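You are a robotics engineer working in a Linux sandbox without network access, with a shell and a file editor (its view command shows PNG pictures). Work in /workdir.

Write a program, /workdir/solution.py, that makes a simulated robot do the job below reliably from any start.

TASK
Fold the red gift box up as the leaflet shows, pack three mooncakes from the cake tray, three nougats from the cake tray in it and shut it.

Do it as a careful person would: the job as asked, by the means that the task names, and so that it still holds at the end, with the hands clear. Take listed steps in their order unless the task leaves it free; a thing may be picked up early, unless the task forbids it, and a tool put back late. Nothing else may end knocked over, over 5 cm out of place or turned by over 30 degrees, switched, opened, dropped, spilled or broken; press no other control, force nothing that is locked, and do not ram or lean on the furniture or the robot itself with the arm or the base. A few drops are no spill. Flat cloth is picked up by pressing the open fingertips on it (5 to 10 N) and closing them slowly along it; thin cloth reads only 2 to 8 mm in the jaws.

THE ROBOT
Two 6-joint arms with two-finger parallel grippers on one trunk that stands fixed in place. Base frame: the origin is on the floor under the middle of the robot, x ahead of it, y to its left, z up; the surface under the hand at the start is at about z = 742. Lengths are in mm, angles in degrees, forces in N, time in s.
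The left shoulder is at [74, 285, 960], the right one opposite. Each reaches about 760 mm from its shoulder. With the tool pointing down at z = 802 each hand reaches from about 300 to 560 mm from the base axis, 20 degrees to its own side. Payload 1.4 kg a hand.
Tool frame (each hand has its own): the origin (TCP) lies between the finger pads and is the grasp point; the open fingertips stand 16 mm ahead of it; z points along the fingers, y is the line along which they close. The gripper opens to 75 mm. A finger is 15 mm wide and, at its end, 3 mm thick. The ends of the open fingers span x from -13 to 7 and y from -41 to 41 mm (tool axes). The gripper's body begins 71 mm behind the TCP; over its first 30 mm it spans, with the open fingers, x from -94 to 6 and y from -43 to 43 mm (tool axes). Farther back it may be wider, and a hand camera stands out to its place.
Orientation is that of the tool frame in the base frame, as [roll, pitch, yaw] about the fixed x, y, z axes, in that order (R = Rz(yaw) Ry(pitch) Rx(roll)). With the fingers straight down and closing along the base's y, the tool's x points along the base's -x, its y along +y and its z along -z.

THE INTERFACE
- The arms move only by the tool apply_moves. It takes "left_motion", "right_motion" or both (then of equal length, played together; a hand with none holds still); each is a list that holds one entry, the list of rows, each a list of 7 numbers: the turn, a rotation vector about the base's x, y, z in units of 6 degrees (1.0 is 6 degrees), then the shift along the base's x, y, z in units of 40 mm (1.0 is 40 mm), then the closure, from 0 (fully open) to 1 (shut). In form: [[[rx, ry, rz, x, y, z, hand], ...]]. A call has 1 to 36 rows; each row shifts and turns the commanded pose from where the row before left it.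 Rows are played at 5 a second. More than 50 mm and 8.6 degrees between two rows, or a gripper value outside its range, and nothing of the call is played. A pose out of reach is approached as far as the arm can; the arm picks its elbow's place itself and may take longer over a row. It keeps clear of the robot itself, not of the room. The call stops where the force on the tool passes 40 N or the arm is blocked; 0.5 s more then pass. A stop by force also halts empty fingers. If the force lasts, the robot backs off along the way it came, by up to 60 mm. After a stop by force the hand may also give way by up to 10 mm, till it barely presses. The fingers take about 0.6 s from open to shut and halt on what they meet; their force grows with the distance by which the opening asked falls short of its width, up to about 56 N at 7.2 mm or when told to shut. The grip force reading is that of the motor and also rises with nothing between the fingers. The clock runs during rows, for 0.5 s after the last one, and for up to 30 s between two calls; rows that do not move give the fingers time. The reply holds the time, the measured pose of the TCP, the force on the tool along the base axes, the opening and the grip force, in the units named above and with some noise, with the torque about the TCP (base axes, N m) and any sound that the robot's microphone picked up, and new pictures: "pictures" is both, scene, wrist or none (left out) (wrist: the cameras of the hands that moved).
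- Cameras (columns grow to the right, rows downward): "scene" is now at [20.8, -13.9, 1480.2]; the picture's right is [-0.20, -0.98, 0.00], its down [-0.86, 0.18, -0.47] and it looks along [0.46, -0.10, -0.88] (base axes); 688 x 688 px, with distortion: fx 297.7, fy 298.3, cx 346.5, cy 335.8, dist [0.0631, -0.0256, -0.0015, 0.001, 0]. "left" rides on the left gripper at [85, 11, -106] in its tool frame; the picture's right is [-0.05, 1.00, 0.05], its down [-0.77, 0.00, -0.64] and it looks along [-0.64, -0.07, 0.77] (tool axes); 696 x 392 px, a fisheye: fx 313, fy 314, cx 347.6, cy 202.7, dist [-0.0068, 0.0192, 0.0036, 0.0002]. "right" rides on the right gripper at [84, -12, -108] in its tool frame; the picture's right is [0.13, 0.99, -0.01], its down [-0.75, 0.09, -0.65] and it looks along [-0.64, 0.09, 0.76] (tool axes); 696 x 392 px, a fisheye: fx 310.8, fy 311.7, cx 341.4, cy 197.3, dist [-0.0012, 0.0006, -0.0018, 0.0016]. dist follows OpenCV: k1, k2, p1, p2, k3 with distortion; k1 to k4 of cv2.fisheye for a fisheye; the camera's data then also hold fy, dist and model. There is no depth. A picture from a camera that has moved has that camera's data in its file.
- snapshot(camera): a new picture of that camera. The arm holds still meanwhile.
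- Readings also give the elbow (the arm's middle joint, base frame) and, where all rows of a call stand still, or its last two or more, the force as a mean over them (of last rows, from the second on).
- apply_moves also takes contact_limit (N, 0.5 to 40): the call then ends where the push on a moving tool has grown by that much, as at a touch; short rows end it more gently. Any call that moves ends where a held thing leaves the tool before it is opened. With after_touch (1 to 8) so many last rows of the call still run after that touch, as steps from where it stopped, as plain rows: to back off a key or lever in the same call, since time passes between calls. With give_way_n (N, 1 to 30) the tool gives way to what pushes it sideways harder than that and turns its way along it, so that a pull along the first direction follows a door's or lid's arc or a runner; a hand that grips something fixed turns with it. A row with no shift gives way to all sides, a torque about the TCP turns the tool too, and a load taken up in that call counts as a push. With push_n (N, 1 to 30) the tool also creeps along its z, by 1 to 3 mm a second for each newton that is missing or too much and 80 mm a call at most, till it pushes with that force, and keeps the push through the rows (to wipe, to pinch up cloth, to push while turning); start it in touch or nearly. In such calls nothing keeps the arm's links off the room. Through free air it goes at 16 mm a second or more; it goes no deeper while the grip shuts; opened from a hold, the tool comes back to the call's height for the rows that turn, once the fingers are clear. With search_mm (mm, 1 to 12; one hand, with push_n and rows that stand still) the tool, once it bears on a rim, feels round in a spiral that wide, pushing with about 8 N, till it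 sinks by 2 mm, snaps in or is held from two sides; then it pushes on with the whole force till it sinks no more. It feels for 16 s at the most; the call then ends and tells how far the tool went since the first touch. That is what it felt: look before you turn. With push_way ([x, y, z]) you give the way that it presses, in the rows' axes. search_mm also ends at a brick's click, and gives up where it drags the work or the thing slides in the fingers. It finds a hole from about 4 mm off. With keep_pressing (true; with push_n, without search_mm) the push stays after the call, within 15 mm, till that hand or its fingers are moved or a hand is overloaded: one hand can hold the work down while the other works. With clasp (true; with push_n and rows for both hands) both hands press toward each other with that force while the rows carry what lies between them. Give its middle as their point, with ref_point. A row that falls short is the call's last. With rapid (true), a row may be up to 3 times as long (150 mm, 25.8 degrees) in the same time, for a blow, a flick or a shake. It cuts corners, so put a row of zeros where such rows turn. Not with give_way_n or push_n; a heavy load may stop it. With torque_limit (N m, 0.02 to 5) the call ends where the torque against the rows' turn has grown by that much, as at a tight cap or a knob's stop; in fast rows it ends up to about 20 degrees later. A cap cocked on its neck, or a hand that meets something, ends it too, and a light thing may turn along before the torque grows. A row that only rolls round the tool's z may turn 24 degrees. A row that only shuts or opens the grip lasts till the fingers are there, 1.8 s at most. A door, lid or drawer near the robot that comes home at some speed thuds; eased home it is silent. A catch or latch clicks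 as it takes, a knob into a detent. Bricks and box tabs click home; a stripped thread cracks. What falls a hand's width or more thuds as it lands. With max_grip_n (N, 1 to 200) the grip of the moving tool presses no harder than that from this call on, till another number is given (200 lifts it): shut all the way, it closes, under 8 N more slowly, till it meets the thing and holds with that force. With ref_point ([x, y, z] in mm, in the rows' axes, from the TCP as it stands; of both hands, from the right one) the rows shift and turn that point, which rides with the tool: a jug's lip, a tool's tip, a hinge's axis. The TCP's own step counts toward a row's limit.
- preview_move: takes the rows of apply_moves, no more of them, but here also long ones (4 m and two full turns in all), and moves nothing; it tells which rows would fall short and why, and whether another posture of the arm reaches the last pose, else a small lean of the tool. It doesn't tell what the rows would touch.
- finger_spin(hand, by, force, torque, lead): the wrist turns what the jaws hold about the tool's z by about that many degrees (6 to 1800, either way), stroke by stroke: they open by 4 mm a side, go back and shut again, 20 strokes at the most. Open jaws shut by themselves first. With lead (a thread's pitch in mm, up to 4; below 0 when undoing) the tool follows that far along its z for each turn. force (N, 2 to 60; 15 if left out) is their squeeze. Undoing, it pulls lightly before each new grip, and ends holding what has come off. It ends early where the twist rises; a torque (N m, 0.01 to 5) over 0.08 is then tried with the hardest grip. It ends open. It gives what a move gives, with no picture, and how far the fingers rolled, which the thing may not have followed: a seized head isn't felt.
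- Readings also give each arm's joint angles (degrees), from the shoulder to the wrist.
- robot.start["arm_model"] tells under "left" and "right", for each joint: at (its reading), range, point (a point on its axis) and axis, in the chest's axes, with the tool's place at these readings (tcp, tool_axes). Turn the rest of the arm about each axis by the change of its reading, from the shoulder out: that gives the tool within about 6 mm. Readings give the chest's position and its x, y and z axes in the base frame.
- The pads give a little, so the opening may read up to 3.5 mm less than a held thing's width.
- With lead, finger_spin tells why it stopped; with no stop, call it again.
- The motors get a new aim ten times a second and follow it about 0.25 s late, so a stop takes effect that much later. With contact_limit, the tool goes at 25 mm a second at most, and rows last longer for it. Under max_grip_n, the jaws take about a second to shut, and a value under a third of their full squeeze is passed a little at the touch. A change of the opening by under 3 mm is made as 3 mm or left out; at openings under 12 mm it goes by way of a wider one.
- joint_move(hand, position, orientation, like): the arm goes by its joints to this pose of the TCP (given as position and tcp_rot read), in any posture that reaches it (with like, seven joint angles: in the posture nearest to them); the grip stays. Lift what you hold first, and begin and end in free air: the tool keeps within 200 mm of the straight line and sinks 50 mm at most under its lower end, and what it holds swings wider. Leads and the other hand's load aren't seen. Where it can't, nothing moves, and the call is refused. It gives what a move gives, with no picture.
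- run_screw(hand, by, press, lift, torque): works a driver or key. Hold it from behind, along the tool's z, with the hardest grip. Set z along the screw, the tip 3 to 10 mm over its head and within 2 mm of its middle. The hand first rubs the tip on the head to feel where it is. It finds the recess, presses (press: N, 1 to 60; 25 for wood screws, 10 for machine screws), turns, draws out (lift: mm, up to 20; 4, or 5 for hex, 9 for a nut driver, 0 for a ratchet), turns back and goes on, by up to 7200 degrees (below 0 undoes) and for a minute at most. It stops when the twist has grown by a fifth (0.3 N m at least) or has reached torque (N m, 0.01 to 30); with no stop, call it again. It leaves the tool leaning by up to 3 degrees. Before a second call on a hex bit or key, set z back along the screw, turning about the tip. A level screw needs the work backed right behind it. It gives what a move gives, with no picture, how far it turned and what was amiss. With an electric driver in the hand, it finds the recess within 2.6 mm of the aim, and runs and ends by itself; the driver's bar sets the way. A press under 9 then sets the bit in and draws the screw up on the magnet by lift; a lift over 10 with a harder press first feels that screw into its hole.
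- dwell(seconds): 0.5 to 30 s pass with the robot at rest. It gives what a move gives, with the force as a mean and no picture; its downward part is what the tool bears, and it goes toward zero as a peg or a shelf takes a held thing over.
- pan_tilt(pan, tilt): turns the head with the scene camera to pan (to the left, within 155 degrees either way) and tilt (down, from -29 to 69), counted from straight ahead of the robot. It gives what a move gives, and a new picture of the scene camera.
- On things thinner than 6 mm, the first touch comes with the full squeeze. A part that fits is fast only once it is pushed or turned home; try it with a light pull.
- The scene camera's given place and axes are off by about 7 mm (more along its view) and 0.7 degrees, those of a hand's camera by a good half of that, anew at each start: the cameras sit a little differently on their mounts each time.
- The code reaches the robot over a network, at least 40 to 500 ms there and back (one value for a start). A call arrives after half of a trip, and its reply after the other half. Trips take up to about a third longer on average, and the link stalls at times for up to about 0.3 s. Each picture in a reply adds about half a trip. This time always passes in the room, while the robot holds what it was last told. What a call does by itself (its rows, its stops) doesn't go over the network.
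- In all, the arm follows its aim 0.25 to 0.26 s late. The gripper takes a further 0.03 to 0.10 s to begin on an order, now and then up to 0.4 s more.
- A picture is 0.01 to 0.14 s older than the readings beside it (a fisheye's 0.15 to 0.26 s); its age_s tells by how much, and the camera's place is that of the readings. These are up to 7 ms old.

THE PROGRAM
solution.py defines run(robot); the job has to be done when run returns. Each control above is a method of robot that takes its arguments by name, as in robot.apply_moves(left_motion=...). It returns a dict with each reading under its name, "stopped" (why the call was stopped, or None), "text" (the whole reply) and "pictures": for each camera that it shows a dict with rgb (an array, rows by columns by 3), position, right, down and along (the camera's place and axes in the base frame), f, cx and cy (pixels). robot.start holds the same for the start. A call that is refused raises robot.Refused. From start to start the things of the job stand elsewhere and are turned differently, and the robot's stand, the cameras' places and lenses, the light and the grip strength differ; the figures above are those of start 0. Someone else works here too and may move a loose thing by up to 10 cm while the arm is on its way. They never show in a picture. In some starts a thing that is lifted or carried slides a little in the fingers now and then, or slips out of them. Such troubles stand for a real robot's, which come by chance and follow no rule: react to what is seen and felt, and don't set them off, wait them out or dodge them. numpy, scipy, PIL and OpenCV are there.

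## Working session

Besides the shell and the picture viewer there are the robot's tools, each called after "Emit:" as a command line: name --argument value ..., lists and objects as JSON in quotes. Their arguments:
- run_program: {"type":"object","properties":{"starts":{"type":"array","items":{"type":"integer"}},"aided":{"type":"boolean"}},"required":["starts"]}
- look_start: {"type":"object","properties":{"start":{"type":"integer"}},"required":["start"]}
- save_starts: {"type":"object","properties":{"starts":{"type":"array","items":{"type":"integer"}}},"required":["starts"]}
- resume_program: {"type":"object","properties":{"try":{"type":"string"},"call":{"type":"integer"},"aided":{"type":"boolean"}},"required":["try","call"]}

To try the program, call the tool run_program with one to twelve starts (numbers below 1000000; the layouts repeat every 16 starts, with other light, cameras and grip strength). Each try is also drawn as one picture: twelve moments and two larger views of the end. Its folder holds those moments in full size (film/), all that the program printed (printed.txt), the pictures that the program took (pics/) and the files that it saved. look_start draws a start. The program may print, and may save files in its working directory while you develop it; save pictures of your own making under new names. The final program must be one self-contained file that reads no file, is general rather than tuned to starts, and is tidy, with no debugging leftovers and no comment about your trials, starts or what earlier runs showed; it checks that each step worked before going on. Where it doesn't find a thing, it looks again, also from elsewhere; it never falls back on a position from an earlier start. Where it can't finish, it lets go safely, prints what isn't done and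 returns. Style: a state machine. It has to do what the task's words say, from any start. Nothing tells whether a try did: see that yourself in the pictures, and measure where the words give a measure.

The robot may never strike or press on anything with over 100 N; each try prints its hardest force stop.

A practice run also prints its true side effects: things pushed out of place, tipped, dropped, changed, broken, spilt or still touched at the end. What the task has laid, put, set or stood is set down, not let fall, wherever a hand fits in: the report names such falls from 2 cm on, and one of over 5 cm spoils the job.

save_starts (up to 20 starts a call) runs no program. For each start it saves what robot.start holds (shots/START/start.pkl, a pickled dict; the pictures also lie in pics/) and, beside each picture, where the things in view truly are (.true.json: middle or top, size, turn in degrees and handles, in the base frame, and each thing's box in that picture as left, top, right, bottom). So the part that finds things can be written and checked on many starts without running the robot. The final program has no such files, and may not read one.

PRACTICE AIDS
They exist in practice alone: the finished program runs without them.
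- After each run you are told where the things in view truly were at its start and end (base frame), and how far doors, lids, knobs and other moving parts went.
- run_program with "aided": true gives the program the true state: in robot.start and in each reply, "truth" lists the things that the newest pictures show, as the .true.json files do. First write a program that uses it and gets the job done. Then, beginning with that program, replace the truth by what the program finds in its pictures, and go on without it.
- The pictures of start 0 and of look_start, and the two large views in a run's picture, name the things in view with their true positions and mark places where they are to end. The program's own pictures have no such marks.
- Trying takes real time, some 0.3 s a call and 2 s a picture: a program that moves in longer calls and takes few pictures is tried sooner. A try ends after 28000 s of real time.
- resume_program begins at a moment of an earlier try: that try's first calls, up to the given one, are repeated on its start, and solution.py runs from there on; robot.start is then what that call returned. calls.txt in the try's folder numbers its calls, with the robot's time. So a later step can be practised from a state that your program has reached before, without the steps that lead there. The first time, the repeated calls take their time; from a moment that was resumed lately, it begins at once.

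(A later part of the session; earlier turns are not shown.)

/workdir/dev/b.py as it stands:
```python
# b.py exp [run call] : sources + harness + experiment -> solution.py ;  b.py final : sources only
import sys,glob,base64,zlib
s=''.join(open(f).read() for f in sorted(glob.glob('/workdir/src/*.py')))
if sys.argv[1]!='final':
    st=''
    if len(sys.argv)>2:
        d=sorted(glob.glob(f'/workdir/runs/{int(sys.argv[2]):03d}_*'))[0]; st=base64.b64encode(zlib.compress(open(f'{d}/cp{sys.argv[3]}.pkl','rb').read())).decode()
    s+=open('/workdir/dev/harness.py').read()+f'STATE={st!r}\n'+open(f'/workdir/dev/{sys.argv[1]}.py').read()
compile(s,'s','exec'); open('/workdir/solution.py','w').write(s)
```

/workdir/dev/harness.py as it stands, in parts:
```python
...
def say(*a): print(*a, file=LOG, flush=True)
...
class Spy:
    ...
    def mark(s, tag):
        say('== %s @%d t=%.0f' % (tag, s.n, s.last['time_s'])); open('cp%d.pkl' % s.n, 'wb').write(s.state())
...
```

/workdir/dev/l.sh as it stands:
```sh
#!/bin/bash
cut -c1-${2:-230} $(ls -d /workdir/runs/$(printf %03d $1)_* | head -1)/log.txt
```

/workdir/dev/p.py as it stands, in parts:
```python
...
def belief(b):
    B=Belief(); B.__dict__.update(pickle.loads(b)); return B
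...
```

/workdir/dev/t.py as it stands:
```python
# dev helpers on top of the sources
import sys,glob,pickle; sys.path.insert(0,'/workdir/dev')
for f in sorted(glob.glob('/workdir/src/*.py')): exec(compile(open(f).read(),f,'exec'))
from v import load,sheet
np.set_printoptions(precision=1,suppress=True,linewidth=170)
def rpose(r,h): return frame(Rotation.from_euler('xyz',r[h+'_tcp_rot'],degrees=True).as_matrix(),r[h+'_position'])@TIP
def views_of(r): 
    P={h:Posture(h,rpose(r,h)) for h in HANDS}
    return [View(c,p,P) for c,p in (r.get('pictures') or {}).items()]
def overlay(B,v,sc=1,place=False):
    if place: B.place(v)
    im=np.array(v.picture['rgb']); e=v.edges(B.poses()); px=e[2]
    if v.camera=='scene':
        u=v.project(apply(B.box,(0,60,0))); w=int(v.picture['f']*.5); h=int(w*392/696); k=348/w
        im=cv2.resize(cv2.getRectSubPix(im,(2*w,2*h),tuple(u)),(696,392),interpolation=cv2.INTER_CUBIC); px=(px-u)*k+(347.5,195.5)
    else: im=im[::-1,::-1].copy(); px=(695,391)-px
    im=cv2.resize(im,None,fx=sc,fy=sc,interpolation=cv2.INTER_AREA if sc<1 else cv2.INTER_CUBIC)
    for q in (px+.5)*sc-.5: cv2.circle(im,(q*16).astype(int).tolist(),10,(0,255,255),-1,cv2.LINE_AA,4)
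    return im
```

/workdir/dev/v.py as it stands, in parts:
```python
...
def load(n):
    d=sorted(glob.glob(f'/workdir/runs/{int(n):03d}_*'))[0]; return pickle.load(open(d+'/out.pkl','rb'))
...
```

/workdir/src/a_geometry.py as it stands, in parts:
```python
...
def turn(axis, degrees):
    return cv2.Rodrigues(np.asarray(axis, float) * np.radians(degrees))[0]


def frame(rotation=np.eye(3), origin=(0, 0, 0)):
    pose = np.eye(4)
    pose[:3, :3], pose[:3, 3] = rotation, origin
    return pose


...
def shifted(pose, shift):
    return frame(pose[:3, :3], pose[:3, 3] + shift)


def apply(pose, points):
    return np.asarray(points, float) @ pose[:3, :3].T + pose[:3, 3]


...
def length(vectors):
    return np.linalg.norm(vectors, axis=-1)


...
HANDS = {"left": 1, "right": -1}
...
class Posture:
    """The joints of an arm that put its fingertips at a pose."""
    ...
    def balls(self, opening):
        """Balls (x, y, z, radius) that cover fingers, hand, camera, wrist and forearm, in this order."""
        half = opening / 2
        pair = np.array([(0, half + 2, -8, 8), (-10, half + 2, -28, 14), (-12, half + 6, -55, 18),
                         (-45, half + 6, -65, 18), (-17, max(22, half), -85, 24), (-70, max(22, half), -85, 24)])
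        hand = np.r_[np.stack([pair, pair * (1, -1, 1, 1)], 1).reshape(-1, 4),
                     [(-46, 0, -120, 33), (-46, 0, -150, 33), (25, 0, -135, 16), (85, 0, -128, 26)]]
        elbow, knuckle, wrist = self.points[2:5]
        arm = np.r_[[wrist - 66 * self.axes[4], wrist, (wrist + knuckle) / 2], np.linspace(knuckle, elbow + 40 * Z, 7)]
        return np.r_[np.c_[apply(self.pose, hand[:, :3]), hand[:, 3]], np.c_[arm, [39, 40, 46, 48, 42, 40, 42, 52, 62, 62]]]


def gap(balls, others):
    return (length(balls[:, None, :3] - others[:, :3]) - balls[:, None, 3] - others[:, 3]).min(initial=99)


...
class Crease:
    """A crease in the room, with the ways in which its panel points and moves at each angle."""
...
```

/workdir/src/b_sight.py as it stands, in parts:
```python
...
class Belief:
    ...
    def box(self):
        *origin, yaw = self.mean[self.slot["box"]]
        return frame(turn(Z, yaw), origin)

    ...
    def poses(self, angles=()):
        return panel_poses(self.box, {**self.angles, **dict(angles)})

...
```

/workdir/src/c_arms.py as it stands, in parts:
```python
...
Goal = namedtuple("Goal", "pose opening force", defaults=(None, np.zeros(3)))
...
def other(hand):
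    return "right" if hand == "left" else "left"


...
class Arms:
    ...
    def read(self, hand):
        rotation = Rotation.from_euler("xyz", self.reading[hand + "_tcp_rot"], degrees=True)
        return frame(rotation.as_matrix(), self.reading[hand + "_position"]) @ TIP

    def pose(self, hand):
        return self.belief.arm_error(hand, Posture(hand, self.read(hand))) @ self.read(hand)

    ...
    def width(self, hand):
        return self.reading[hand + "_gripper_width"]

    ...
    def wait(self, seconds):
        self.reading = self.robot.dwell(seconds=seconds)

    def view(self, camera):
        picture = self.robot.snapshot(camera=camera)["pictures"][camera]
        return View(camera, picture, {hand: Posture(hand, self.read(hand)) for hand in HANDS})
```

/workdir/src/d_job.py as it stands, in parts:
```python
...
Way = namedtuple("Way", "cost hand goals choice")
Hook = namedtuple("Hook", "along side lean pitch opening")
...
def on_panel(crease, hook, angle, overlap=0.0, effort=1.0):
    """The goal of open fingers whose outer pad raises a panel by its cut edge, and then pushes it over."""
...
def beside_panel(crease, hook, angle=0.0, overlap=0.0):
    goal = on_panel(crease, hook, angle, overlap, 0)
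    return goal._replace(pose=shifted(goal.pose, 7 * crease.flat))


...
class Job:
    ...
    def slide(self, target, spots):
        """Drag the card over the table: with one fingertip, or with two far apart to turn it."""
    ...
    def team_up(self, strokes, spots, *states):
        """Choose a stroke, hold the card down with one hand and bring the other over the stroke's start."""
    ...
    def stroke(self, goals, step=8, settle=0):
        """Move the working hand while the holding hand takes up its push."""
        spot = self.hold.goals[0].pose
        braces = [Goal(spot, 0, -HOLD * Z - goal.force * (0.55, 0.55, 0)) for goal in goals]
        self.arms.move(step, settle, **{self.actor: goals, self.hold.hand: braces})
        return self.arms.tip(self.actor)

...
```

```bash
cd /workdir && dev/l.sh 39 150 | grep 'TRY' | head -40; tail -22 runs/039_start0/solution.py | cut -c1-220; dev/l.sh 40 150 | grep -v 'w75$' | head -30
```

```text
    SAID.update(A)
SAID = {}
Belief.update = _upd
def run(robot):
    global SPY
    st = pickle.loads(zlib.decompress(base64.b64decode(STATE))) if STATE else None
    SPY = Spy(robot, st[0] if st else 0); j = SPY.job = Job(SPY)
    if st: j.belief.__dict__.update(st[1]); j.arms.command, j.arms.opening = st[2:4]; j.__dict__.update(st[4])
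    try: main(j)
    except Exception: say(traceback.format_exc()[-900:])
    finally:
        SPY.mark('end')
        for e in SPY.log:
            e['r'] = dict(e['r'], pictures={c: dict(p, rgb=cv2.imencode('.jpg', np.asarray(p['rgb']), [1, 96, cv2.IMWRITE_JPEG_SAMPLING_FACTOR, cv2.IMWRITE_JPEG_SAMPLING_FACTOR_444])[1]) for c, p in (e['r']['pictures'] o
        pickle.dump(SPY.log, open('out2.pkl', 'wb'))
STATE='eJzsfGVUlVu/L5KCktLdEtJIKWvSDRKCktLd3dItklJKCyiKUoIoayKiAqIiBqggqJQYIAIqeX2fyeZ9zxhnnPPlfrgf7vqw53bsh+Xa/Ne/fjHjiAtPRhBgLyF9tpgCoSziIG+/4IJ//RuRo194QRajb4iPf4T4GSe/QBdxnxDvYA+HwECHiIKsg2cCXZz8fIOCA0OcggvyC7JIsCcLs
def to(j,x,y): j.slide(frame(j.belief.box[:3,:3],(x,y,j.belief.box[2,3])),[(0,40)])
def main(j):
    for n,x in (('left side',440),('right side',385)):
        to(j,x,110); j.fold_flat_panel(n,FLOOR_SPOTS,132); SPY.mark(n)
    for n in ('left front ear','right front ear','left back ear','right back ear'):
        j.fold_ear(n); SPY.mark(n)
   slide [('left', ((0, 40), Stance(spin=0, lean=0, toward=0)))]
#28 l[0.9 40.0 15.0] F(-4 1 2) w0
#29 l[57.1 25.4 1.0] F(-7 3 7) w0 rgb=(437, 120, 744, -5, 0)
#30 l[58.2 26.3 1.3] F(3 -1 10) w0 rgb=(438, 120, 744, -5, 0)
#31 l[58.3 25.9 21.2] F(-0 0 -2) w0
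   fit s1.00 l0.99 r1.00 [436.7 109.5 742.7  -5.8] 
   plan right [0, 1, 0, 12] 5 hold (70, 45) (95, 20, -60) 8
#36 l[72.8 45.2 19.4] F(-1 0 1) w0 r[-165.9 0.7 15.8] F(-1 -3 1) w0
#37 l[69.0 47.9 -1.1] F(1 -0 22) w0
#38 l[65.3 47.1 -2.5] F(5 -1 21) w0 r[-149.7 -4.3 -0.8] F(-15 -4 5) w0
#39 l[65.6 47.5 -2.7] F(5 -1 21) w0 r[-148.3 -4.2 8.7] F(-13 -6 -2) w0 rgb=(439, 120, 744, -5, 0) ls=9
#40 l[67.0 48.6 -2.4] F(-1 -2 23) w0 r[-60.4 1.0 31.7] F(-4 -5 1) w0 rgb=(440, 119, 744, -4, 0) ls=0
#43 l[69.1 48.5 -1.6] F(-0 -1 22) w0 r[-137.9 -1.1 30.2] F(-1 -3 -0) w0
#44 l[69.5 47.0 12.8] F(0 -1 -1) w0
   scan left side 8.0
   fit s1.00 l0.98 r1.00 [437.9 109.  742.6  -5.1] ls=3(-0)
== left side @48 t=113
   slide [('left', ((0, 40), Stance(spin=0, lean=0, toward=0)))]
#49 l[2.1 37.3 18.1] F(-0 0 1) w0
#50 l[-46.6 34.3 1.0] F(7 -1 12) w0 rgb=(396, 122, 744, -6, 0)
#51 l[-56.8 35.6 1.5] F(7 -2 10) w0 rgb=(386, 124, 744, -6, 0)
#52 l[-57.7 37.2 21.3] F(1 -0 -2) w0 rgb=(385, 124, 744, -6, 0)
   fit s1.00 l0.99 r1.00 [383.2 114.4 742.7  -7.2] 
   plan left [0, -1, 0, -10] 6 hold (-70, 0) (45, 12, 0) 4
#57 l[164.9 0.6 18.3] F(-3 -0 1) w0 r[-69.4 1.5 16.9] F(-1 -3 1) w0 !left hand out of reach, approached as far as the arm can: row 33 (row 33: the arm
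e
           ~~~~~~~~~~~~^^^^^^^^^^^^^^^^^^^^^^^^^^^^^^^^^^^^^^^^^
  File "solution.py", line 840, in team_up
    self.arms.travel(self.headroom, **{way.hand: Goal(shifted(way.goals[0].pose, 15 * Z), way.goals[0].opening)
    ~~~~~~~~~~~~~~~~^^^^^^^^^^^^^^^^^^^^^^^^^^^^^^^^^^^^^^^^^^^^^^^^^^^^^^^^^^^^^^^^^^^^^^^^^^^^^^^^^^^^^^^^^^^
```

```bash
cd /workdir && cat > dev/e4.py <<'EOF'
def to(j,x,y): j.slide(frame(j.belief.box[:3,:3],(x,y,j.belief.box[2,3])),[(0,40)])
def main(j):
    A=j.arms
    if SPY.n<30:
        j.slide(frame(turn(Z,22),(365,170,j.belief.box[2,3])),[(x,y) for x in (-60,0,60) for y in (-160,-110,-40,40,180,250)]); SPY.mark('placed')
    name='right side'; c=Crease(j.belief.poses(),name); m0=c.middle.copy()
    ways=[Way(abs(al)*.1,'left',[beside_panel(c,h),on_panel(c,h,0)._replace(force=-10*c.flat),on_panel(c,h._replace(lean=0,opening=0),10)],h) for al in (-30,0,30) for sd in (1,-1) for h in [Hook(al,sd,6,0,72)]]
    h0=j.team_up(ways,[(x,y) for x in (-45,-20,0) for y in (-30,0,30)]).choice; a=j.actor
    def E(h,dz,F,N=0,ex=0):
        g=on_panel(c,h,0); return Goal(shifted(g.pose,(ex+3*(h.opening==0))*c.flat+dz*Z),h.opening,-F*c.flat-N*Z)
    T=lambda:SPY.T[name]['now']
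    ctr=lambda:np.array(SPY.T['red gift box']['centre'],float); b0=ctr()
    def st(h):
        p=apply(A.pose(a),(0,0,0)); R=A.pose(a)[:3,:3]; y=R[:,1]*np.sign(R[:,1]@c.flat); p=p+y*(A.width(a)/2 if h.opening else -3)-c.middle-(ctr()-b0)*0
        F=np.array(A.reading[a+'_contact_force']); return '(%.1f %.1f %.1f|%.0f %.0f)'%(p@c.flat-53,p@c.axis-h.along,p[2]+1.5,F@c.flat,F[2])
    for h,F in [(h0,5),(h0,9),(h0._replace(lean=0,opening=0),5),(h0._replace(lean=0,opening=0),9),(h0._replace(lean=-10,opening=0),9)]:
      try:
        c.middle=m0+(ctr()-b0)*(1,1,0); o=''
        j.stroke([E(h,14,0,0,5)],40,3); j.stroke([E(h,0,0,0,5),E(h,0,0,3,5),E(h,0,0,3,5)],8); o+=st(h)
        j.stroke([E(h,0,F,N) for N in (3,2,1,0,0)],40); o+=st(h); A.view(a)
        j.stroke([E(h,z,F) for z in (1,2,3)],40); o+=st(h)+'%.1f'%T()
        j.stroke([E(h,z,F) for z in (5,7)],40); o+=st(h)+'%.1f'%T(); A.view(a); t0=A.reading['time_s']
        for d in (.5,.5,1,1,2,4):
            if T()<1: break
            A.wait(d); o+=' %.1fs:%.1f'%(A.reading['time_s']-t0,T())
        say('TRY',h.lean,h.opening,F,o,st(h))
      except Trouble as e: say(e)
      try: j.stroke([E(h,10,0,0,0),E(h,14,0,0,8)],20)
      except Trouble as e: say(e)
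EOF
python dev/b.py e4 22 27 && python dev/fake.py | grep -v scan | cut -c1-150
```

```text
cpu 24.27404260635376
   slide [('left', ((60, 250), Stance(spin=0, lean=0, toward=0))), ('right', ((-60, -160), Stance(spin=0, lean=0, toward=0)))]
== placed @35 t=0
   plan left [0, 1, 6, 0, 72] 0 hold (-45, 0) (95, 20, -60) 8
TRY 6 72 5 (5.0 -0.0 0.0|-1 0)(0.0 -0.0 0.0|-1 0)(0.0 -0.0 3.0|-1 0)0.0(0.0 -0.0 7.0|-1 0)0.0 (0.0 -0.0 7.0|-1 0)
TRY 6 72 9 (5.0 -0.0 0.0|-1 0)(0.0 -0.0 0.0|-1 0)(0.0 -0.0 3.0|-1 0)0.0(0.0 -0.0 7.0|-1 0)0.0 (0.0 -0.0 7.0|-1 0)
TRY 0 0 5 (5.0 -0.0 0.0|-1 0)(0.0 -0.0 0.0|-1 0)(0.0 -0.0 3.0|-1 0)0.0(0.0 -0.0 7.0|-1 0)0.0 (0.0 -0.0 7.0|-1 0)
TRY 0 0 9 (5.0 -0.0 0.0|-1 0)(0.0 -0.0 0.0|-1 0)(0.0 -0.0 3.0|-1 0)0.0(0.0 -0.0 7.0|-1 0)0.0 (0.0 -0.0 7.0|-1 0)
TRY -10 0 9 (5.0 -0.0 -0.5|-1 0)(0.0 -0.0 -0.5|-1 0)(0.0 -0.0 2.5|-1 0)0.0(0.0 -0.0 6.5|-1 0)0.0 (0.0 -0.0 6.5|-1 0)
== end @77 t=0
```

Emit:
resume_program --try "022_start0" --call 27 --aided true

```text
start 0: the program ran to its end; ended at 99 s after 9 calls; force stops 0; side effects: none; picture: runs/046_start0/film.png
truly, at the start (base frame, mm): red gift box middle [425.0, 126.0, 744.0], turned -20.0 degrees; mooncake middle [471.0, -344.0, 756.0], turned 10.0 degrees; red gift box inside top [425.0, 128.0, 745.0], turned -20.0 degrees; mooncake middle [358.0, -272.0, 756.0], turned 133.0 degrees; mooncake middle [450.0, -170.0, 756.0], turned 145.0 degrees; nougat middle [388.0, -363.0, 756.0], turned 123.0 degrees; nougat middle [361.0, -186.0, 756.0], turned -17.0 degrees; nougat middle [459.0, -262.0, 756.0], turned 31.0 degrees; red gift box left front ear middle [265.0, 66.0, 744.0], turned to -0.0 degrees (shut 90.0, open 0.0); cake tray middle [414.0, -260.0, 749.0], turned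 -167.0 degrees; red gift box wall top middle [375.0, -8.0, 744.0], turned to -0.0 degrees (shut 90.0, open 0.0); red gift box inner wall middle [364.0, -35.0, 744.0], turned to -0.0 degrees (shut 90.0, open 0.0); red gift box front wall middle [385.0, 20.0, 744.0], turned to -0.0 degrees (shut 90.0, open 0.0); red gift box left side middle [305.0, 171.0, 744.0], turned to 0.0 degrees (shut 90.0, open 0.0); red gift box right front ear middle [505.0, -24.0, 744.0], turned to 0.0 degrees (shut 90.0, open 0.0); red gift box left back ear middle [344.0, 276.0, 744.0], turned to 0.0 degrees (shut 90.0, open 0.0)
truly, at the end (base frame, mm): red gift box middle [381.0, 175.0, 744.0], turned 17.0 degrees; mooncake middle [471.0, -344.0, 756.0], turned 10.0 degrees; red gift box inside top [380.0, 177.0, 745.0], turned 17.0 degrees; mooncake middle [358.0, -272.0, 756.0], turned 133.0 degrees; mooncake middle [450.0, -170.0, 756.0], turned 145.0 degrees; nougat middle [388.0, -363.0, 756.0], turned 123.0 degrees; nougat middle [361.0, -186.0, 756.0], turned -17.0 degrees; nougat middle [459.0, -262.0, 756.0], turned 31.0 degrees; red gift box right side middle [504.0, 211.0, 744.0], turned to 0.0 degrees (shut 90.0, open 0.0); red gift box left side middle [258.0, 138.0, 744.0], turned to 0.0 degrees (shut 90.0, open 0.0); red gift box right back ear middle [471.0, 319.0, 744.0], turned to 0.0 degrees (shut 90.0, open 0.0); red gift box back wall middle [348.0, 283.0, 744.0], turned to -0.0 degrees (shut 90.0, open 0.0); red gift box left back ear middle [226.0, 246.0, 744.0], turned to 0.0 degrees (shut 90.0, open 0.0); red gift box right front ear middle [535.0, 104.0, 744.0], turned to 0.0 degrees (shut 90.0, open 0.0); red gift box front wall middle [413.0, 66.0, 744.0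], turned to -0.0 degrees (shut 90.0, open 0.0); red gift box left front ear middle [290.0, 30.0, 744.0], turned to 0.0 degrees (shut 90.0, open 0.0)
truly, parts that move: red gift box left front ear turns from 90 (shut) to 0 (open) degrees: -0 at the start, -0 to -0 on the way, 0 at the end; red gift box wall top turns from 90 (shut) to 0 (open) degrees: -0 at the start, -0 to -0 on the way, -0 at the end; red gift box inner wall turns from 90 (shut) to 0 (open) degrees: -0 at the start, -0 to 0.1 on the way, 0.1 at the end; red gift box front wall turns from 90 (shut) to 0 (open) degrees: -0 at the start, -0 to -0 on the way, -0 at the end; red gift box left side turns from 90 (shut) to 0 (open) degrees: 0 at the start, 0 to 0 on the way, 0 at the end; red gift box right front ear turns from 90 (shut) to 0 (open) degrees: 0 at the start, 0 to 0 on the way, 0 at the end; red gift box left back ear turns from 90 (shut) to 0 (open) degrees: 0 at the start, 0 to 0 on the way, 0 at the end; red gift box left lid wing turns from 90 (shut) to 0 (open) degrees: 0 at the start, 0 to 0 on the way, 0 at the end
```

```bash
cd /workdir && dev/l.sh 46 260 | grep -v '^#'; grep snapshot runs/046_start0/calls.txt | tail -10 | cut -c1-40 | tr '\n' ' '
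```

```text
   slide [('left', ((60, 250), Stance(spin=0, lean=0, toward=0))), ('right', ((-60, -160), Stance(spin=0, lean=0, toward=0)))]
   fit s1.00 l0.99 r1.00 [380.7 164.9 743.1  15.8] 
== placed @35 t=93
   plan left [-30, 1, 6, 0, 72] 6 hold (-45, 30) (45, 24, 0) 8
<run_path>.Trouble: a hand fell short of its goal
run:958 main:973 team_up:837 travel:639 move:604
== end @36 t=99
13 28.2 s snapshot 15 31.6 s snapshot 17 36.8 s snapshot 19 40.1 s snapshot 25 58.9 s snapshot 26 59.2 s snapshot 27 59.5 s snapshot 33 93.6 s snapshot 34 93.8 s snapshot 35 94.1 s snapshot 
```

```bash
cd /workdir && dev/l.sh 46 460 | grep '^#'; python - <<'EOF'
import pickle
L=pickle.load(open('runs/046_start0/out2.pkl','rb')); print(L[-1]['r']['text'][:1500])
EOF
```

```text
#28 l[58.6 248.7 21.1] F(2 0 0) w0 r[-62.0 -161.1 18.9] F(-1 0 -0) w0
#29 l[-98.3 289.4 1.0] F(6 1 9) w0 r[-1.5 -127.2 -0.1] F(-5 -5 5) w0 rgb=(381, 175, 744, 16, 0)
#30 l[-99.3 289.1 0.7] F(8 -0 12) w0 r[-3.3 -125.5 0.2] F(2 2 8) w0 rgb=(381, 175, 744, 17, 0)
#31 l[-99.4 287.3 18.1] F(2 0 -3) w0 r[-3.3 -126.2 19.6] F(-1 -1 -1) w0
#32 l[10.9 275.4 166.5] F(-0 0 -1) w75 r[-227.4 -307.1 169.6] F(-1 -1 -0) w75
#36 l[122.8 35.2 66.9] F(-8 1 -1) w72 r[-46.2 29.4 64.8] F(-3 -7 1) w0 !left hand out of reach, approached as far as the arm can: row 17 (row 17: the arm would meet the other arm; short by 5.0 mm and 0.0 degrees)
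time_s: 98.7
left_position: [490.8, 240.7, 827.4]
left_tcp_rot: [-173.8, -1.3, 105.1]
left_contact_force: [-8.0, 0.7, -1.3]
left_torque: [0.01, -0.03, -0.03]
left_gripper_width: 72.0
left_grasp_force: 0.1
left_joint angles: [12.4, 53.6, 0.0, 62.0, 70.6, 88.3, -62.6]
left_elbow: [287.0, 250.1, 1117.2]
left hand out of reach, approached as far as the arm can: row 17 (row 17: the arm would meet the other arm; short by 5.0 mm and 0.0 degrees)
right_position: [315.7, 196.4, 829.4]
right_tcp_rot: [-162.3, 22.3, -69.8]
right_contact_force: [-3.4, -7.4, 0.9]
right_torque: [0.04, 0.01, 0.07]
right_gripper_width: 0.0
right_grasp_force: 43.5
right_joint angles: [65.0, 52.5, 0.0, 65.7, 33.8, 87.6, -41.1]
right_elbow: [156.9, -92.0, 1121.0]
left joints allow a turn about the tool's z of: [50.0, 0.0]
right joints allow a turn about the tool's z of: [160.0, -70.0]
chest position: [0.2, -0.1, 960.0]
chest axes: [[1.0, 0.0, 0.0], [0.0, 1.0, 0.0], [0.0, 0.0, 1.0]]
head pan, tilt: [-11.7, 61.9]
```

```bash
cd /workdir && cat > tmp/g.py <<'EOF'
exec(open('/workdir/dev/p.py').read())
# all "would meet" events so far: model gap at the reading
for n in range(18,60):
    try: L=pickle.load(open(sorted(glob.glob(f'/workdir/runs/{n:03d}_*'))[0]+'/out2.pkl','rb'))
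    except Exception: continue
    for e in L:
        if 'would meet the other' in e['r']['text'] and e['name']=='apply_moves':
            r=e['r']; B={h:Posture(h,rpose(r,h)).balls(r[h+'_gripper_width']) for h in HANDS}
            D=length(B['left'][:,None,:3]-B['right'][:,:3])-B['left'][:,None,3]-B['right'][:,3]
            i,j=np.unravel_index(D.argmin(),D.shape); print(n,e['n'],'%.0f'%D.min(),i,j,re.findall(r'short by [\d.]+',r['text']))
EOF
python tmp/g.py; cat dev/colfit.py | cut -c1-200; cat dev/e5.py | cut -c1-200
```

```text
19 13 -3 16 16 ['short by 15.0']
22 30 9 24 16 ['short by 33.0']
23 44 2 24 16 ['short by 12.0', 'short by 8.0']
29 36 -6 16 15 ['short by 3.0']
35 32 28 24 19 ['short by 13.0']
36 44 30 24 19 ['short by 6.0']
36 45 29 24 19 ['short by 15.0', 'short by 11.0']
36 54 31 24 19 ['short by 7.0']
36 55 31 24 19 ['short by 7.0', 'short by 9.0']
36 58 28 24 19 ['short by 9.0']
36 59 27 24 19 ['short by 9.0', 'short by 14.0']
36 65 27 24 19 ['short by 6.0']
36 69 26 24 19 ['short by 4.0']
36 70 26 24 19 ['short by 10.0', 'short by 5.0']
36 71 26 24 19 ['short by 29.0', 'short by 4.0']
36 72 26 24 19 ['short by 14.0', 'short by 4.0']
36 73 26 24 19 ['short by 30.0', 'short by 3.0']
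36 74 26 24 19 ['short by 15.0', 'short by 4.0']
36 75 26 24 19 ['short by 31.0', 'short by 4.0']
36 76 26 24 19 ['short by 14.0']
36 77 26 24 19 ['short by 30.0', 'short by 4.0']
36 78 26 24 19 ['short by 15.0', 'short by 3.0']
36 81 25 24 19 ['short by 6.0']
36 82 25 24 19 ['short by 19.0', 'short by 6.0']
36 83 25 24 19 ['short by 18.0', 'short by 3.0']
36 84 25 24 19 ['short by 22.0', 'short by 6.0']
36 85 25 24 19 ['short by 23.0']
36 86 25 24 19 ['short by 20.0', 'short by 5.0']
36 91 23 24 19 ['short by 4.0']
36 92 23 24 19 ['short by 21.0', 'short by 4.0']
36 93 23 24 19 ['short by 22.0']
36 94 23 24 19 ['short by 20.0', 'short by 4.0']
36 95 23 24 19 ['short by 22.0']
36 96 23 24 19 ['short by 21.0', 'short by 5.0']
36 99 20 24 19 ['short by 4.0']
36 100 19 24 19 ['short by 17.0', 'short by 4.0']
40 57 26 24 16 ['short by 4.0']
41 39 43 25 19 ['short by 29.0']
46 36 23 24 16 ['short by 5.0']
exec(open('/workdir/dev/t.py').read())
import re,collections
L=pickle.load(open('/workdir/runs/026_start0/col.pkl','rb'))
D=[];free=[];cnt=collections.Counter()
for h,S,T,t in L:
    m=re.match(h+r' hand would fall short: row 2 \(row 2: the arm would meet the other arm; short by ([\d.]+) mm and ([\d.]+)',t)
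    if m and t.count('fall short')==1 and float(m[2])<1.5:
        d=unit(S[h][:3,3]-T[h][:3,3]); B=dict(T); B[h]=shifted(T[h],d*float(m[1])); D.append((B,h,float(m[1]))); cnt[h,'stop']+=1
    elif t.startswith('every'): free.append((T,h,0)); cnt[h,'free']+=1
    else: cnt['other']+=1
if __name__=='__main__':
  print(cnt)
  st=collections.defaultdict(list)
  for B,h,s in D:
    a,b=[Posture(k,B[k]).balls(0) for k in HANDS]
    G=length(a[:,None,:3]-b[:,:3])-a[:,None,3]-b[:,3]
    for i in np.unravel_index(G.argmin(),G.shape): st[int(i)].append(G.min())
    st['all'].append(G.min())
  for k in sorted(st,key=str): print(k,len(st[k]),np.percentile(st[k],[0,10,50,90,100]))
def main(j):
    A=j.arms; rng=np.random.default_rng(1); out=[]
    def rnd(h):
        while True:
            p=np.array([rng.uniform(260,580),rng.uniform(-80,400),745+rng.choice([0,0,50,150])*rng.random()])
            T=frame(leaning(h,p,rng.uniform(0,25),rng.normal(0,70))@attitude(azimuth(h,p)+rng.uniform(-110,110)),p)
            P=Posture(h,T)
            if P.margin>6 and deck_gap(P.balls(0))>15: return T
    ok=lambda h,T:Posture(h,T).margin>6 and deck_gap(Posture(h,T).balls(0))>15
    G=lambda T:gap(*[Posture(h,T[h]).balls(0) for h in HANDS])
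    A.move(settle=3,**{h:[Goal(A.pose(h),0)] for h in HANDS})
    while len(out)<700:
        T={h:rnd(h) for h in HANDS}
        if not -45<G(T)<-25 or T['left'][1,3]<T['right'][1,3]-100: continue
        h=str(rng.choice(list(HANDS))); d=heading(90*HANDS[h]+rng.uniform(-80,80))*160
        S=dict(T); S[h]=shifted(T[h],d)
        if not ok(h,S[h]) or G(S)<75: continue
        r=SPY.preview_move(**{k+'_motion':[[A.row((A.command[k],0),(S[k],0)),A.row((S[k],0),(T[k],0))]] for k in HANDS})
        out.append((h,S,T,r['text']))
    pickle.dump(out,open('col.pkl','wb'))
```

```bash
cd /workdir && cat > tmp/g.py <<'EOF'
__name__='x'
exec(open('/workdir/dev/colfit.py').read())
def extra(P):
    s,e=P.points[1:3]; return np.c_[np.linspace(s,e,6),np.zeros(6)]
def show(P,w):
    B={h:P[h].balls(w[h]) for h in HANDS}
    o=[]
    for h in HANDS:
        E=extra(P[h]); b=B[other(h)]
        o.append((length(E[:,None,:3]-b[:,:3])-b[:,3]).min(1))
    return gap(B['left'],B['right']),np.min(o,0)
for n,c in ((22,30),(23,44),(35,32),(36,44),(36,72),(36,100),(40,57),(41,39),(46,36)):
    L=pickle.load(open(sorted(glob.glob(f'/workdir/runs/{n:03d}_*'))[0]+'/out2.pkl','rb'))
    r=[e for e in L if e['n']==c][0]['r']
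    print(n,c,*show({h:Posture(h,rpose(r,h)) for h in HANDS},{h:r[h+'_gripper_width'] for h in HANDS}))
for nm,S in (('stop',D),('free',free)):
    R=[show({h:Posture(h,B[h]) for h in HANDS},{h:0 for h in HANDS}) for B,_,_ in S]
    print(nm,len(R),np.percentile([r[0] for r in R],[0,5,50,95,100]));print(np.percentile([r[1] for r in R],[0,1,5],axis=0))
    if nm=='stop':
        for r in sorted(R,key=lambda r:-r[0])[:6]: print(*r)
EOF
python tmp/g.py
```

```text
22 30 9.028102343590248 [149.4 119.4 103.1  66.7  48.8  60.2]
23 44 2.301084776634198 [226.4 189.2 159.1 114.2  76.1  53.9]
35 32 28.024562841618916 [152.2 109.3  75.1  57.   48.7  67.1]
36 44 29.530432232516745 [158.5 120.   85.1  56.1  49.6  69.5]
36 72 25.930709771371937 [163.3 124.3  87.3  56.9  48.4  66.6]
36 100 19.070009846627272 [177.4 136.8  95.3  62.5  49.3  62.9]
40 57 26.198116148002626 [211.3 163.1 117.9  79.3  55.6  58.3]
41 39 43.42326677986091 [157.2 117.2  78.2  54.   56.5  82.1]
46 36 23.078684731697706 [180.2 152.3 112.3  75.3  54.9  61.7]
stop 599 [-39.6 -23.3  -6.    5.8  19.2]
[[156.3 146.8 130.  124.1  89.6  66.5]
 [182.9 161.2 153.  139.4 122.   85.2]
 [222.8 207.1 191.6 177.2 163.3 144. ]]
19.172313647195494 [313.2 266.8 223.  183.4 145.7 108.5]
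16.885185222091053 [255.7 257.5 268.9 278.3 277.6 284.8]
12.959270170611504 [221.6 183.5 153.  134.5 109.6  81.5]
12.77794292411474 [291.3 280.  277.6 284.3 289.4 283.3]
12.426693288826016 [369.3 337.3 307.6 283.8 267.1 257.2]
12.401303077644727 [263.5 280.3 304.7 279.8 243.1 212.1]
free 99 [-42.6 -40.4 -29.5 -25.1  -1.3]
[[124.6 112.5  85.8  66.5  69.8  94.3]
 [150.5 119.8 105.6  94.3  93.  109. ]
 [174.4 146.  130.3 126.8 133.8 132. ]]
```

```bash
cd /workdir && python - <<'EOF'
s=open('src/a_geometry.py').read()
a=s.index('        elbow, knuckle, wrist = self.points[2:5]'); b=s.index('def gap')
s=s[:a]+'''        shoulder, elbow, knuckle, wrist = self.points[1:5]
        arm = np.r_[[wrist - 66 * self.axes[4], wrist, (wrist + knuckle) / 2],
                    np.linspace(knuckle, elbow + 40 * Z, 7), np.linspace(elbow, shoulder, 7)[:5]]
        radii = [39, 40, 46, 48, 42, 40, 42, 52, 62, 62] + [55] * 5
        return np.r_[np.c_[apply(self.pose, hand[:, :3]), hand[:, 3]], np.c_[arm, radii]]


'''+s[b:]
s=s.replace('camera, wrist and forearm, in this order','camera, wrist, forearm and upper arm, in this order')
open('src/a_geometry.py','w').write(s)
EOF
python dev/b.py e4 46 35 && python dev/fake.py | grep -v scan | cut -c1-150 | head -3
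```

```text
cpu 0.7628130912780762
   plan left [-30, 1, 6, 0, 72] 6 hold (-45, 30) (45, 24, 0) 8
TRY 6 72 5 (5.0 -0.0 0.0|-1 0)(-0.0 -0.0 0.0|-1 0)(-0.0 -0.0 3.0|-1 0)0.0(-0.0 -0.0 7.0|-1 0)0.0 (-0.0 -0.0 7.0|-1 0)
```

Emit:
resume_program --try "046_start0" --call 35 --aided true

```text
start 0: the program ran to its end; ended at 216 s after 72 calls; force stops 0; side effects: gift is still touched; picture: runs/047_start0/film.png
truly, at the start (base frame, mm): red gift box middle [425.0, 126.0, 744.0], turned -20.0 degrees; mooncake middle [471.0, -344.0, 756.0], turned 10.0 degrees; red gift box inside top [425.0, 128.0, 745.0], turned -20.0 degrees; mooncake middle [358.0, -272.0, 756.0], turned 133.0 degrees; mooncake middle [450.0, -170.0, 756.0], turned 145.0 degrees; nougat middle [388.0, -363.0, 756.0], turned 123.0 degrees; nougat middle [361.0, -186.0, 756.0], turned -17.0 degrees; nougat middle [459.0, -262.0, 756.0], turned 31.0 degrees; red gift box left front ear middle [265.0, 66.0, 744.0], turned to -0.0 degrees (shut 90.0, open 0.0); cake tray middle [414.0, -260.0, 749.0], turned -167.0 degrees; red gift box wall top middle [375.0, -8.0, 744.0], turned to -0.0 degrees (shut 90.0, open 0.0); red gift box inner wall middle [364.0, -35.0, 744.0], turned to -0.0 degrees (shut 90.0, open 0.0); red gift box front wall middle [385.0, 20.0, 744.0], turned to -0.0 degrees (shut 90.0, open 0.0); red gift box left side middle [305.0, 171.0, 744.0], turned to 0.0 degrees (shut 90.0, open 0.0); red gift box right front ear middle [505.0, -24.0, 744.0], turned to 0.0 degrees (shut 90.0, open 0.0); red gift box left back ear middle [344.0, 276.0, 744.0], turned to 0.0 degrees (shut 90.0, open 0.0)
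truly, at the end (base frame, mm): red gift box middle [378.0, 174.0, 744.0], turned 17.0 degrees; mooncake middle [471.0, -344.0, 756.0], turned 10.0 degrees; red gift box inside top [377.0, 175.0, 745.0], turned 17.0 degrees; mooncake middle [358.0, -272.0, 756.0], turned 133.0 degrees; mooncake middle [450.0, -170.0, 756.0], turned 145.0 degrees; nougat middle [388.0, -363.0, 756.0], turned 123.0 degrees; nougat middle [361.0, -186.0, 756.0], turned -17.0 degrees; nougat middle [459.0, -262.0, 756.0], turned 31.0 degrees; red gift box right side middle [500.0, 212.0, 744.0], turned to 0.2 degrees (shut 90.0, open 0.0); red gift box left side middle [255.0, 135.0, 744.0], turned to 0.0 degrees (shut 90.0, open 0.0); red gift box right back ear middle [466.0, 319.0, 744.0], turned to 0.0 degrees (shut 90.0, open 0.0); red gift box back wall middle [344.0, 282.0, 744.0], turned to 0.0 degrees (shut 90.0, open 0.0); red gift box left back ear middle [222.0, 243.0, 744.0], turned to 0.0 degrees (shut 90.0, open 0.0); red gift box right front ear middle [534.0, 105.0, 744.0], turned to 0.0 degrees (shut 90.0, open 0.0); red gift box front wall middle [412.0, 66.0, 744.0], turned to 0.0 degrees (shut 90.0, open 0.0); red gift box left front ear middle [289.0, 28.0, 744.0], turned to 0.0 degrees (shut 90.0, open 0.0)
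truly, parts that move: red gift box left front ear turns from 90 (shut) to 0 (open) degrees: -0 at the start, -0 to -0 on the way, 0 at the end; red gift box wall top turns from 90 (shut) to 0 (open) degrees: -0 at the start, -0 to -0 on the way, -0 at the end; red gift box inner wall turns from 90 (shut) to 0 (open) degrees: -0 at the start, -0 to 0.1 on the way, 0.1 at the end; red gift box front wall turns from 90 (shut) to 0 (open) degrees: -0 at the start, -0 to -0 on the way, 0 at the end; red gift box left side turns from 90 (shut) to 0 (open) degrees: 0 at the start, 0 to 0 on the way, 0 at the end; red gift box right front ear turns from 90 (shut) to 0 (open) degrees: 0 at the start, 0 to 0 on the way, 0 at the end; red gift box left back ear turns from 90 (shut) to 0 (open) degrees: 0 at the start, 0 to 0 on the way, 0 at the end; red gift box left lid wing turns from 90 (shut) to 0 (open) degrees: 0 at the start, 0 to 0 on the way, 0 at the end
```

```bash
cd /workdir && dev/l.sh 47 260 | grep -v '^#'; grep snapshot runs/047_start0/calls.txt | tail -10 | cut -d' ' -f1 | tr '\n' ' '
```

```text
   plan left [-30, 1, 6, 0, 72] 6 hold (-45, 30) (45, 24, 0) 8
TRY 6 72 5 (5.6 0.9 -0.9|-1 4)(-4.1 0.6 -0.8|7 2)(-3.8 0.4 0.3|7 -1)0.4(-3.7 0.3 4.0|6 -2)4.3 1.4s:4.3 2.6s:4.3 4.3s:4.3 6.0s:4.3 8.7s:4.3 13.4s:4.3 (-4.0 0.1 3.9|6 -3)
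TRY 6 72 9 (4.3 0.9 -1.0|-4 5)(-5.5 1.7 -1.0|13 0)(-5.4 1.5 0.3|9 -1)1.8(-5.7 1.8 3.1|13 -2)4.8 1.5s:4.8 2.7s:4.8 4.3s:4.8 6.0s:4.7 8.7s:4.7 13.3s:4.7 (-6.1 1.6 3.0|13 -2)
TRY 0 0 5 (4.2 2.4 -1.5|-2 7)(-4.0 3.1 -1.1|1 2)(-3.8 3.1 -0.6|3 -0)0.1(-3.7 2.8 2.3|9 -1)2.9 1.4s:2.9 2.7s:2.9 4.4s:2.9 6.0s:2.9 8.7s:2.9 13.3s:2.9 (-4.1 2.6 2.3|9 -2)
TRY 0 0 9 (4.5 2.0 -1.0|2 4)(-5.4 1.8 -1.1|7 1)(-5.4 1.7 0.2|16 -2)1.5(-5.7 1.6 2.4|11 -2)3.9 1.5s:3.9 2.6s:3.9 4.3s:3.9 6.0s:3.9 8.6s:3.9 13.3s:4.0 (-6.3 1.2 2.3|12 -2)
TRY -10 0 9 (4.4 -0.3 -1.7|-1 7)(-4.7 0.9 -2.3|13 1)(-4.8 1.0 -0.8|15 -0)1.9(-4.8 1.6 1.9|13 -1)4.7 1.7s:4.7 2.8s:4.7 4.5s:4.7 6.2s:4.7 8.8s:4.7 13.5s:5.3 (-5.2 1.3 2.4|10 -1)
== end @107 t=216
41 44 55 58 69 72 83 86 97 100 
```

```bash
cd /workdir && python - <<'EOF'
s=open('dev/e4.py').read()
a=s.index('    for h,F in')
s=s[:a]+'''    sh=h0._replace(lean=0,opening=0)
    for h,F in [(h0,3),(sh,3),(h0,5),(sh,5),(h0,8),(sh,8),(h0,12),(sh,12)]:
      try:
        c.middle=m0+(ctr()-b0)*(1,1,0); o='rest%.1f '%T()
        j.stroke([E(h,14,0,0,5)],40,3); j.stroke([E(h,0,0,0,5),E(h,0,0,3,5),E(h,0,0,3,5)],8)
        j.stroke([E(h,0,F,N) for N in (3,2,1,0,0)]+[E(h,z,F) for z in (1,2,3)],40); o+=st(h)+'%.1f'%T()
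        for z in (6,8,10,12,14,16,19,22,26,30):
            j.stroke([E(h,z,F,0,np.sqrt(53**2-z*z)-53)],40)
            if T()<1.5: break
            o+=st(h)+'%.1f'%T()
            if F>7: A.view(a)
        say('TRY',h.lean,h.opening,F,o,st(h))
      except Trouble as e: say(e)
      try: j.stroke([E(h,z+4,0,0,0),E(h,14,0,0,8)],20)
      except Trouble as e: say(e)
      if T()>3: break
'''
open('dev/e4.py','w').write(s)
EOF
python dev/b.py e4 46 35 && python dev/fake.py | tail -1
```

```text
(no output)
```

Emit:
resume_program --try "046_start0" --call 35 --aided true

```text
start 0: the program ran to its end; ended at 168 s after 62 calls; force stops 0; side effects: gift is still touched; picture: runs/048_start0/film.png
truly, at the start (base frame, mm): red gift box middle [425.0, 126.0, 744.0], turned -20.0 degrees; mooncake middle [471.0, -344.0, 756.0], turned 10.0 degrees; red gift box inside top [425.0, 128.0, 745.0], turned -20.0 degrees; mooncake middle [358.0, -272.0, 756.0], turned 133.0 degrees; mooncake middle [450.0, -170.0, 756.0], turned 145.0 degrees; nougat middle [388.0, -363.0, 756.0], turned 123.0 degrees; nougat middle [361.0, -186.0, 756.0], turned -17.0 degrees; nougat middle [459.0, -262.0, 756.0], turned 31.0 degrees; red gift box left front ear middle [265.0, 66.0, 744.0], turned to -0.0 degrees (shut 90.0, open 0.0); cake tray middle [414.0, -260.0, 749.0], turned -167.0 degrees; red gift box wall top middle [375.0, -8.0, 744.0], turned to -0.0 degrees (shut 90.0, open 0.0); red gift box inner wall middle [364.0, -35.0, 744.0], turned to -0.0 degrees (shut 90.0, open 0.0); red gift box front wall middle [385.0, 20.0, 744.0], turned to -0.0 degrees (shut 90.0, open 0.0); red gift box left side middle [305.0, 171.0, 744.0], turned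 to 0.0 degrees (shut 90.0, open 0.0); red gift box right front ear middle [505.0, -24.0, 744.0], turned to 0.0 degrees (shut 90.0, open 0.0); red gift box left back ear middle [344.0, 276.0, 744.0], turned to 0.0 degrees (shut 90.0, open 0.0)
truly, at the end (base frame, mm): red gift box middle [379.0, 174.0, 744.0], turned 17.0 degrees; mooncake middle [471.0, -344.0, 756.0], turned 10.0 degrees; red gift box inside top [379.0, 176.0, 745.0], turned 17.0 degrees; mooncake middle [358.0, -272.0, 756.0], turned 133.0 degrees; mooncake middle [450.0, -170.0, 756.0], turned 145.0 degrees; nougat middle [388.0, -363.0, 756.0], turned 123.0 degrees; nougat middle [361.0, -186.0, 756.0], turned -17.0 degrees; nougat middle [459.0, -262.0, 756.0], turned 31.0 degrees; red gift box right side middle [502.0, 211.0, 749.0], turned to 10.4 degrees (shut 90.0, open 0.0); red gift box left side middle [257.0, 137.0, 744.0], turned to 0.0 degrees (shut 90.0, open 0.0); red gift box right back ear middle [469.0, 319.0, 749.0], turned to 0.0 degrees (shut 90.0, open 0.0); red gift box back wall middle [347.0, 282.0, 744.0], turned to 0.0 degrees (shut 90.0, open 0.0); red gift box left back ear middle [224.0, 245.0, 744.0], turned to 0.0 degrees (shut 90.0, open 0.0); red gift box right front ear middle [534.0, 103.0, 749.0], turned to 0.0 degrees (shut 90.0, open 0.0); red gift box front wall middle [412.0, 66.0, 744.0], turned to 0.0 degrees (shut 90.0, open 0.0); red gift box left front ear middle [290.0, 29.0, 744.0], turned to 0.0 degrees (shut 90.0, open 0.0)
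truly, parts that move: red gift box left front ear turns from 90 (shut) to 0 (open) degrees: -0 at the start, -0 to -0 on the way, 0 at the end; red gift box wall top turns from 90 (shut) to 0 (open) degrees: -0 at the start, -0 to -0 on the way, -0 at the end; red gift box inner wall turns from 90 (shut) to 0 (open) degrees: -0 at the start, -0 to -0 on the way, -0 at the end; red gift box front wall turns from 90 (shut) to 0 (open) degrees: -0 at the start, -0 to -0 on the way, 0 at the end; red gift box left side turns from 90 (shut) to 0 (open) degrees: 0 at the start, 0 to 0 on the way, 0 at the end; red gift box right front ear turns from 90 (shut) to 0 (open) degrees: 0 at the start, 0 to 0 on the way, 0 at the end; red gift box left back ear turns from 90 (shut) to 0 (open) degrees: 0 at the start, 0 to 0 on the way, 0 at the end; red gift box lid flap turns from 90 (shut) to 0 (open) degrees: 0 at the start, 0 to 0 on the way, 0 at the end
```

```bash
cd /workdir && dev/l.sh 48 400 | grep -v '^#'; grep snapshot runs/048_start0/calls.txt | tail -n +11 | cut -d' ' -f1 | tr '\n' ' '
```

```text
   plan left [-30, 1, 6, 0, 72] 6 hold (-45, 30) (45, 24, 0) 8
TRY 6 72 3 rest0.0 (-2.8 -0.2 0.2|7 -2)0.2(-3.0 -0.2 2.9|5 -2)2.8(-2.9 -0.1 4.9|3 -3)4.9(-3.1 0.1 6.3|4 -4)6.6 (-16.5 -4.1 8.9|4 -2)
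TRY 0 0 3 rest0.2 (-3.4 1.7 1.4|-3 0)2.5(-3.1 2.0 3.2|1 -2)3.6(-3.3 2.1 4.1|2 -2)4.2(-3.3 2.3 5.8|4 -3)6.1(-3.5 2.1 6.6|4 -4)7.1 (-17.9 -4.2 11.5|5 -1)
TRY 6 72 5 rest0.3 (-3.3 1.3 0.2|9 -1)0.9(-3.2 1.4 2.2|7 -3)2.8(-3.4 1.1 3.9|7 -3)4.4(-3.6 1.1 6.2|7 -3)6.8(-3.5 1.2 7.9|7 -3)8.7(-3.8 1.3 9.4|7 -3)10.3(-4.1 1.1 10.9|7 -4)11.6 (-32.8 -8.0 16.2|4 -2)
TRY 0 0 5 rest0.0 (-3.3 3.8 -0.0|7 -1)0.3(-3.2 3.5 2.3|10 -1)2.5(-3.6 3.9 3.7|6 -2)4.3(-3.6 3.8 5.4|6 -2)5.7 (-29.0 -5.7 10.5|4 -1)
TRY 6 72 8 rest0.3 (-4.7 1.1 -0.4|7 -1)0.4(-4.9 1.0 1.9|11 -2)2.6(-5.0 1.4 3.7|11 -2)4.6(-5.0 1.2 5.4|10 -2)6.2(-5.0 1.1 6.5|11 -2)7.6(-5.7 1.3 9.5|10 -3)10.7(-6.1 1.5 11.5|11 -3)12.8(-6.9 1.2 14.6|14 -3)16.3(-8.3 1.2 18.4|12 -3)21.0(-10.0 1.5 22.1|12 -1)25.6(-12.3 1.1 26.8|12 0)31.2 (-12.3 1.1 26.8|12 0)
== end @97 t=168
26 27 33 34 35 78 80 82 84 86 88 90 92 94 96 
```

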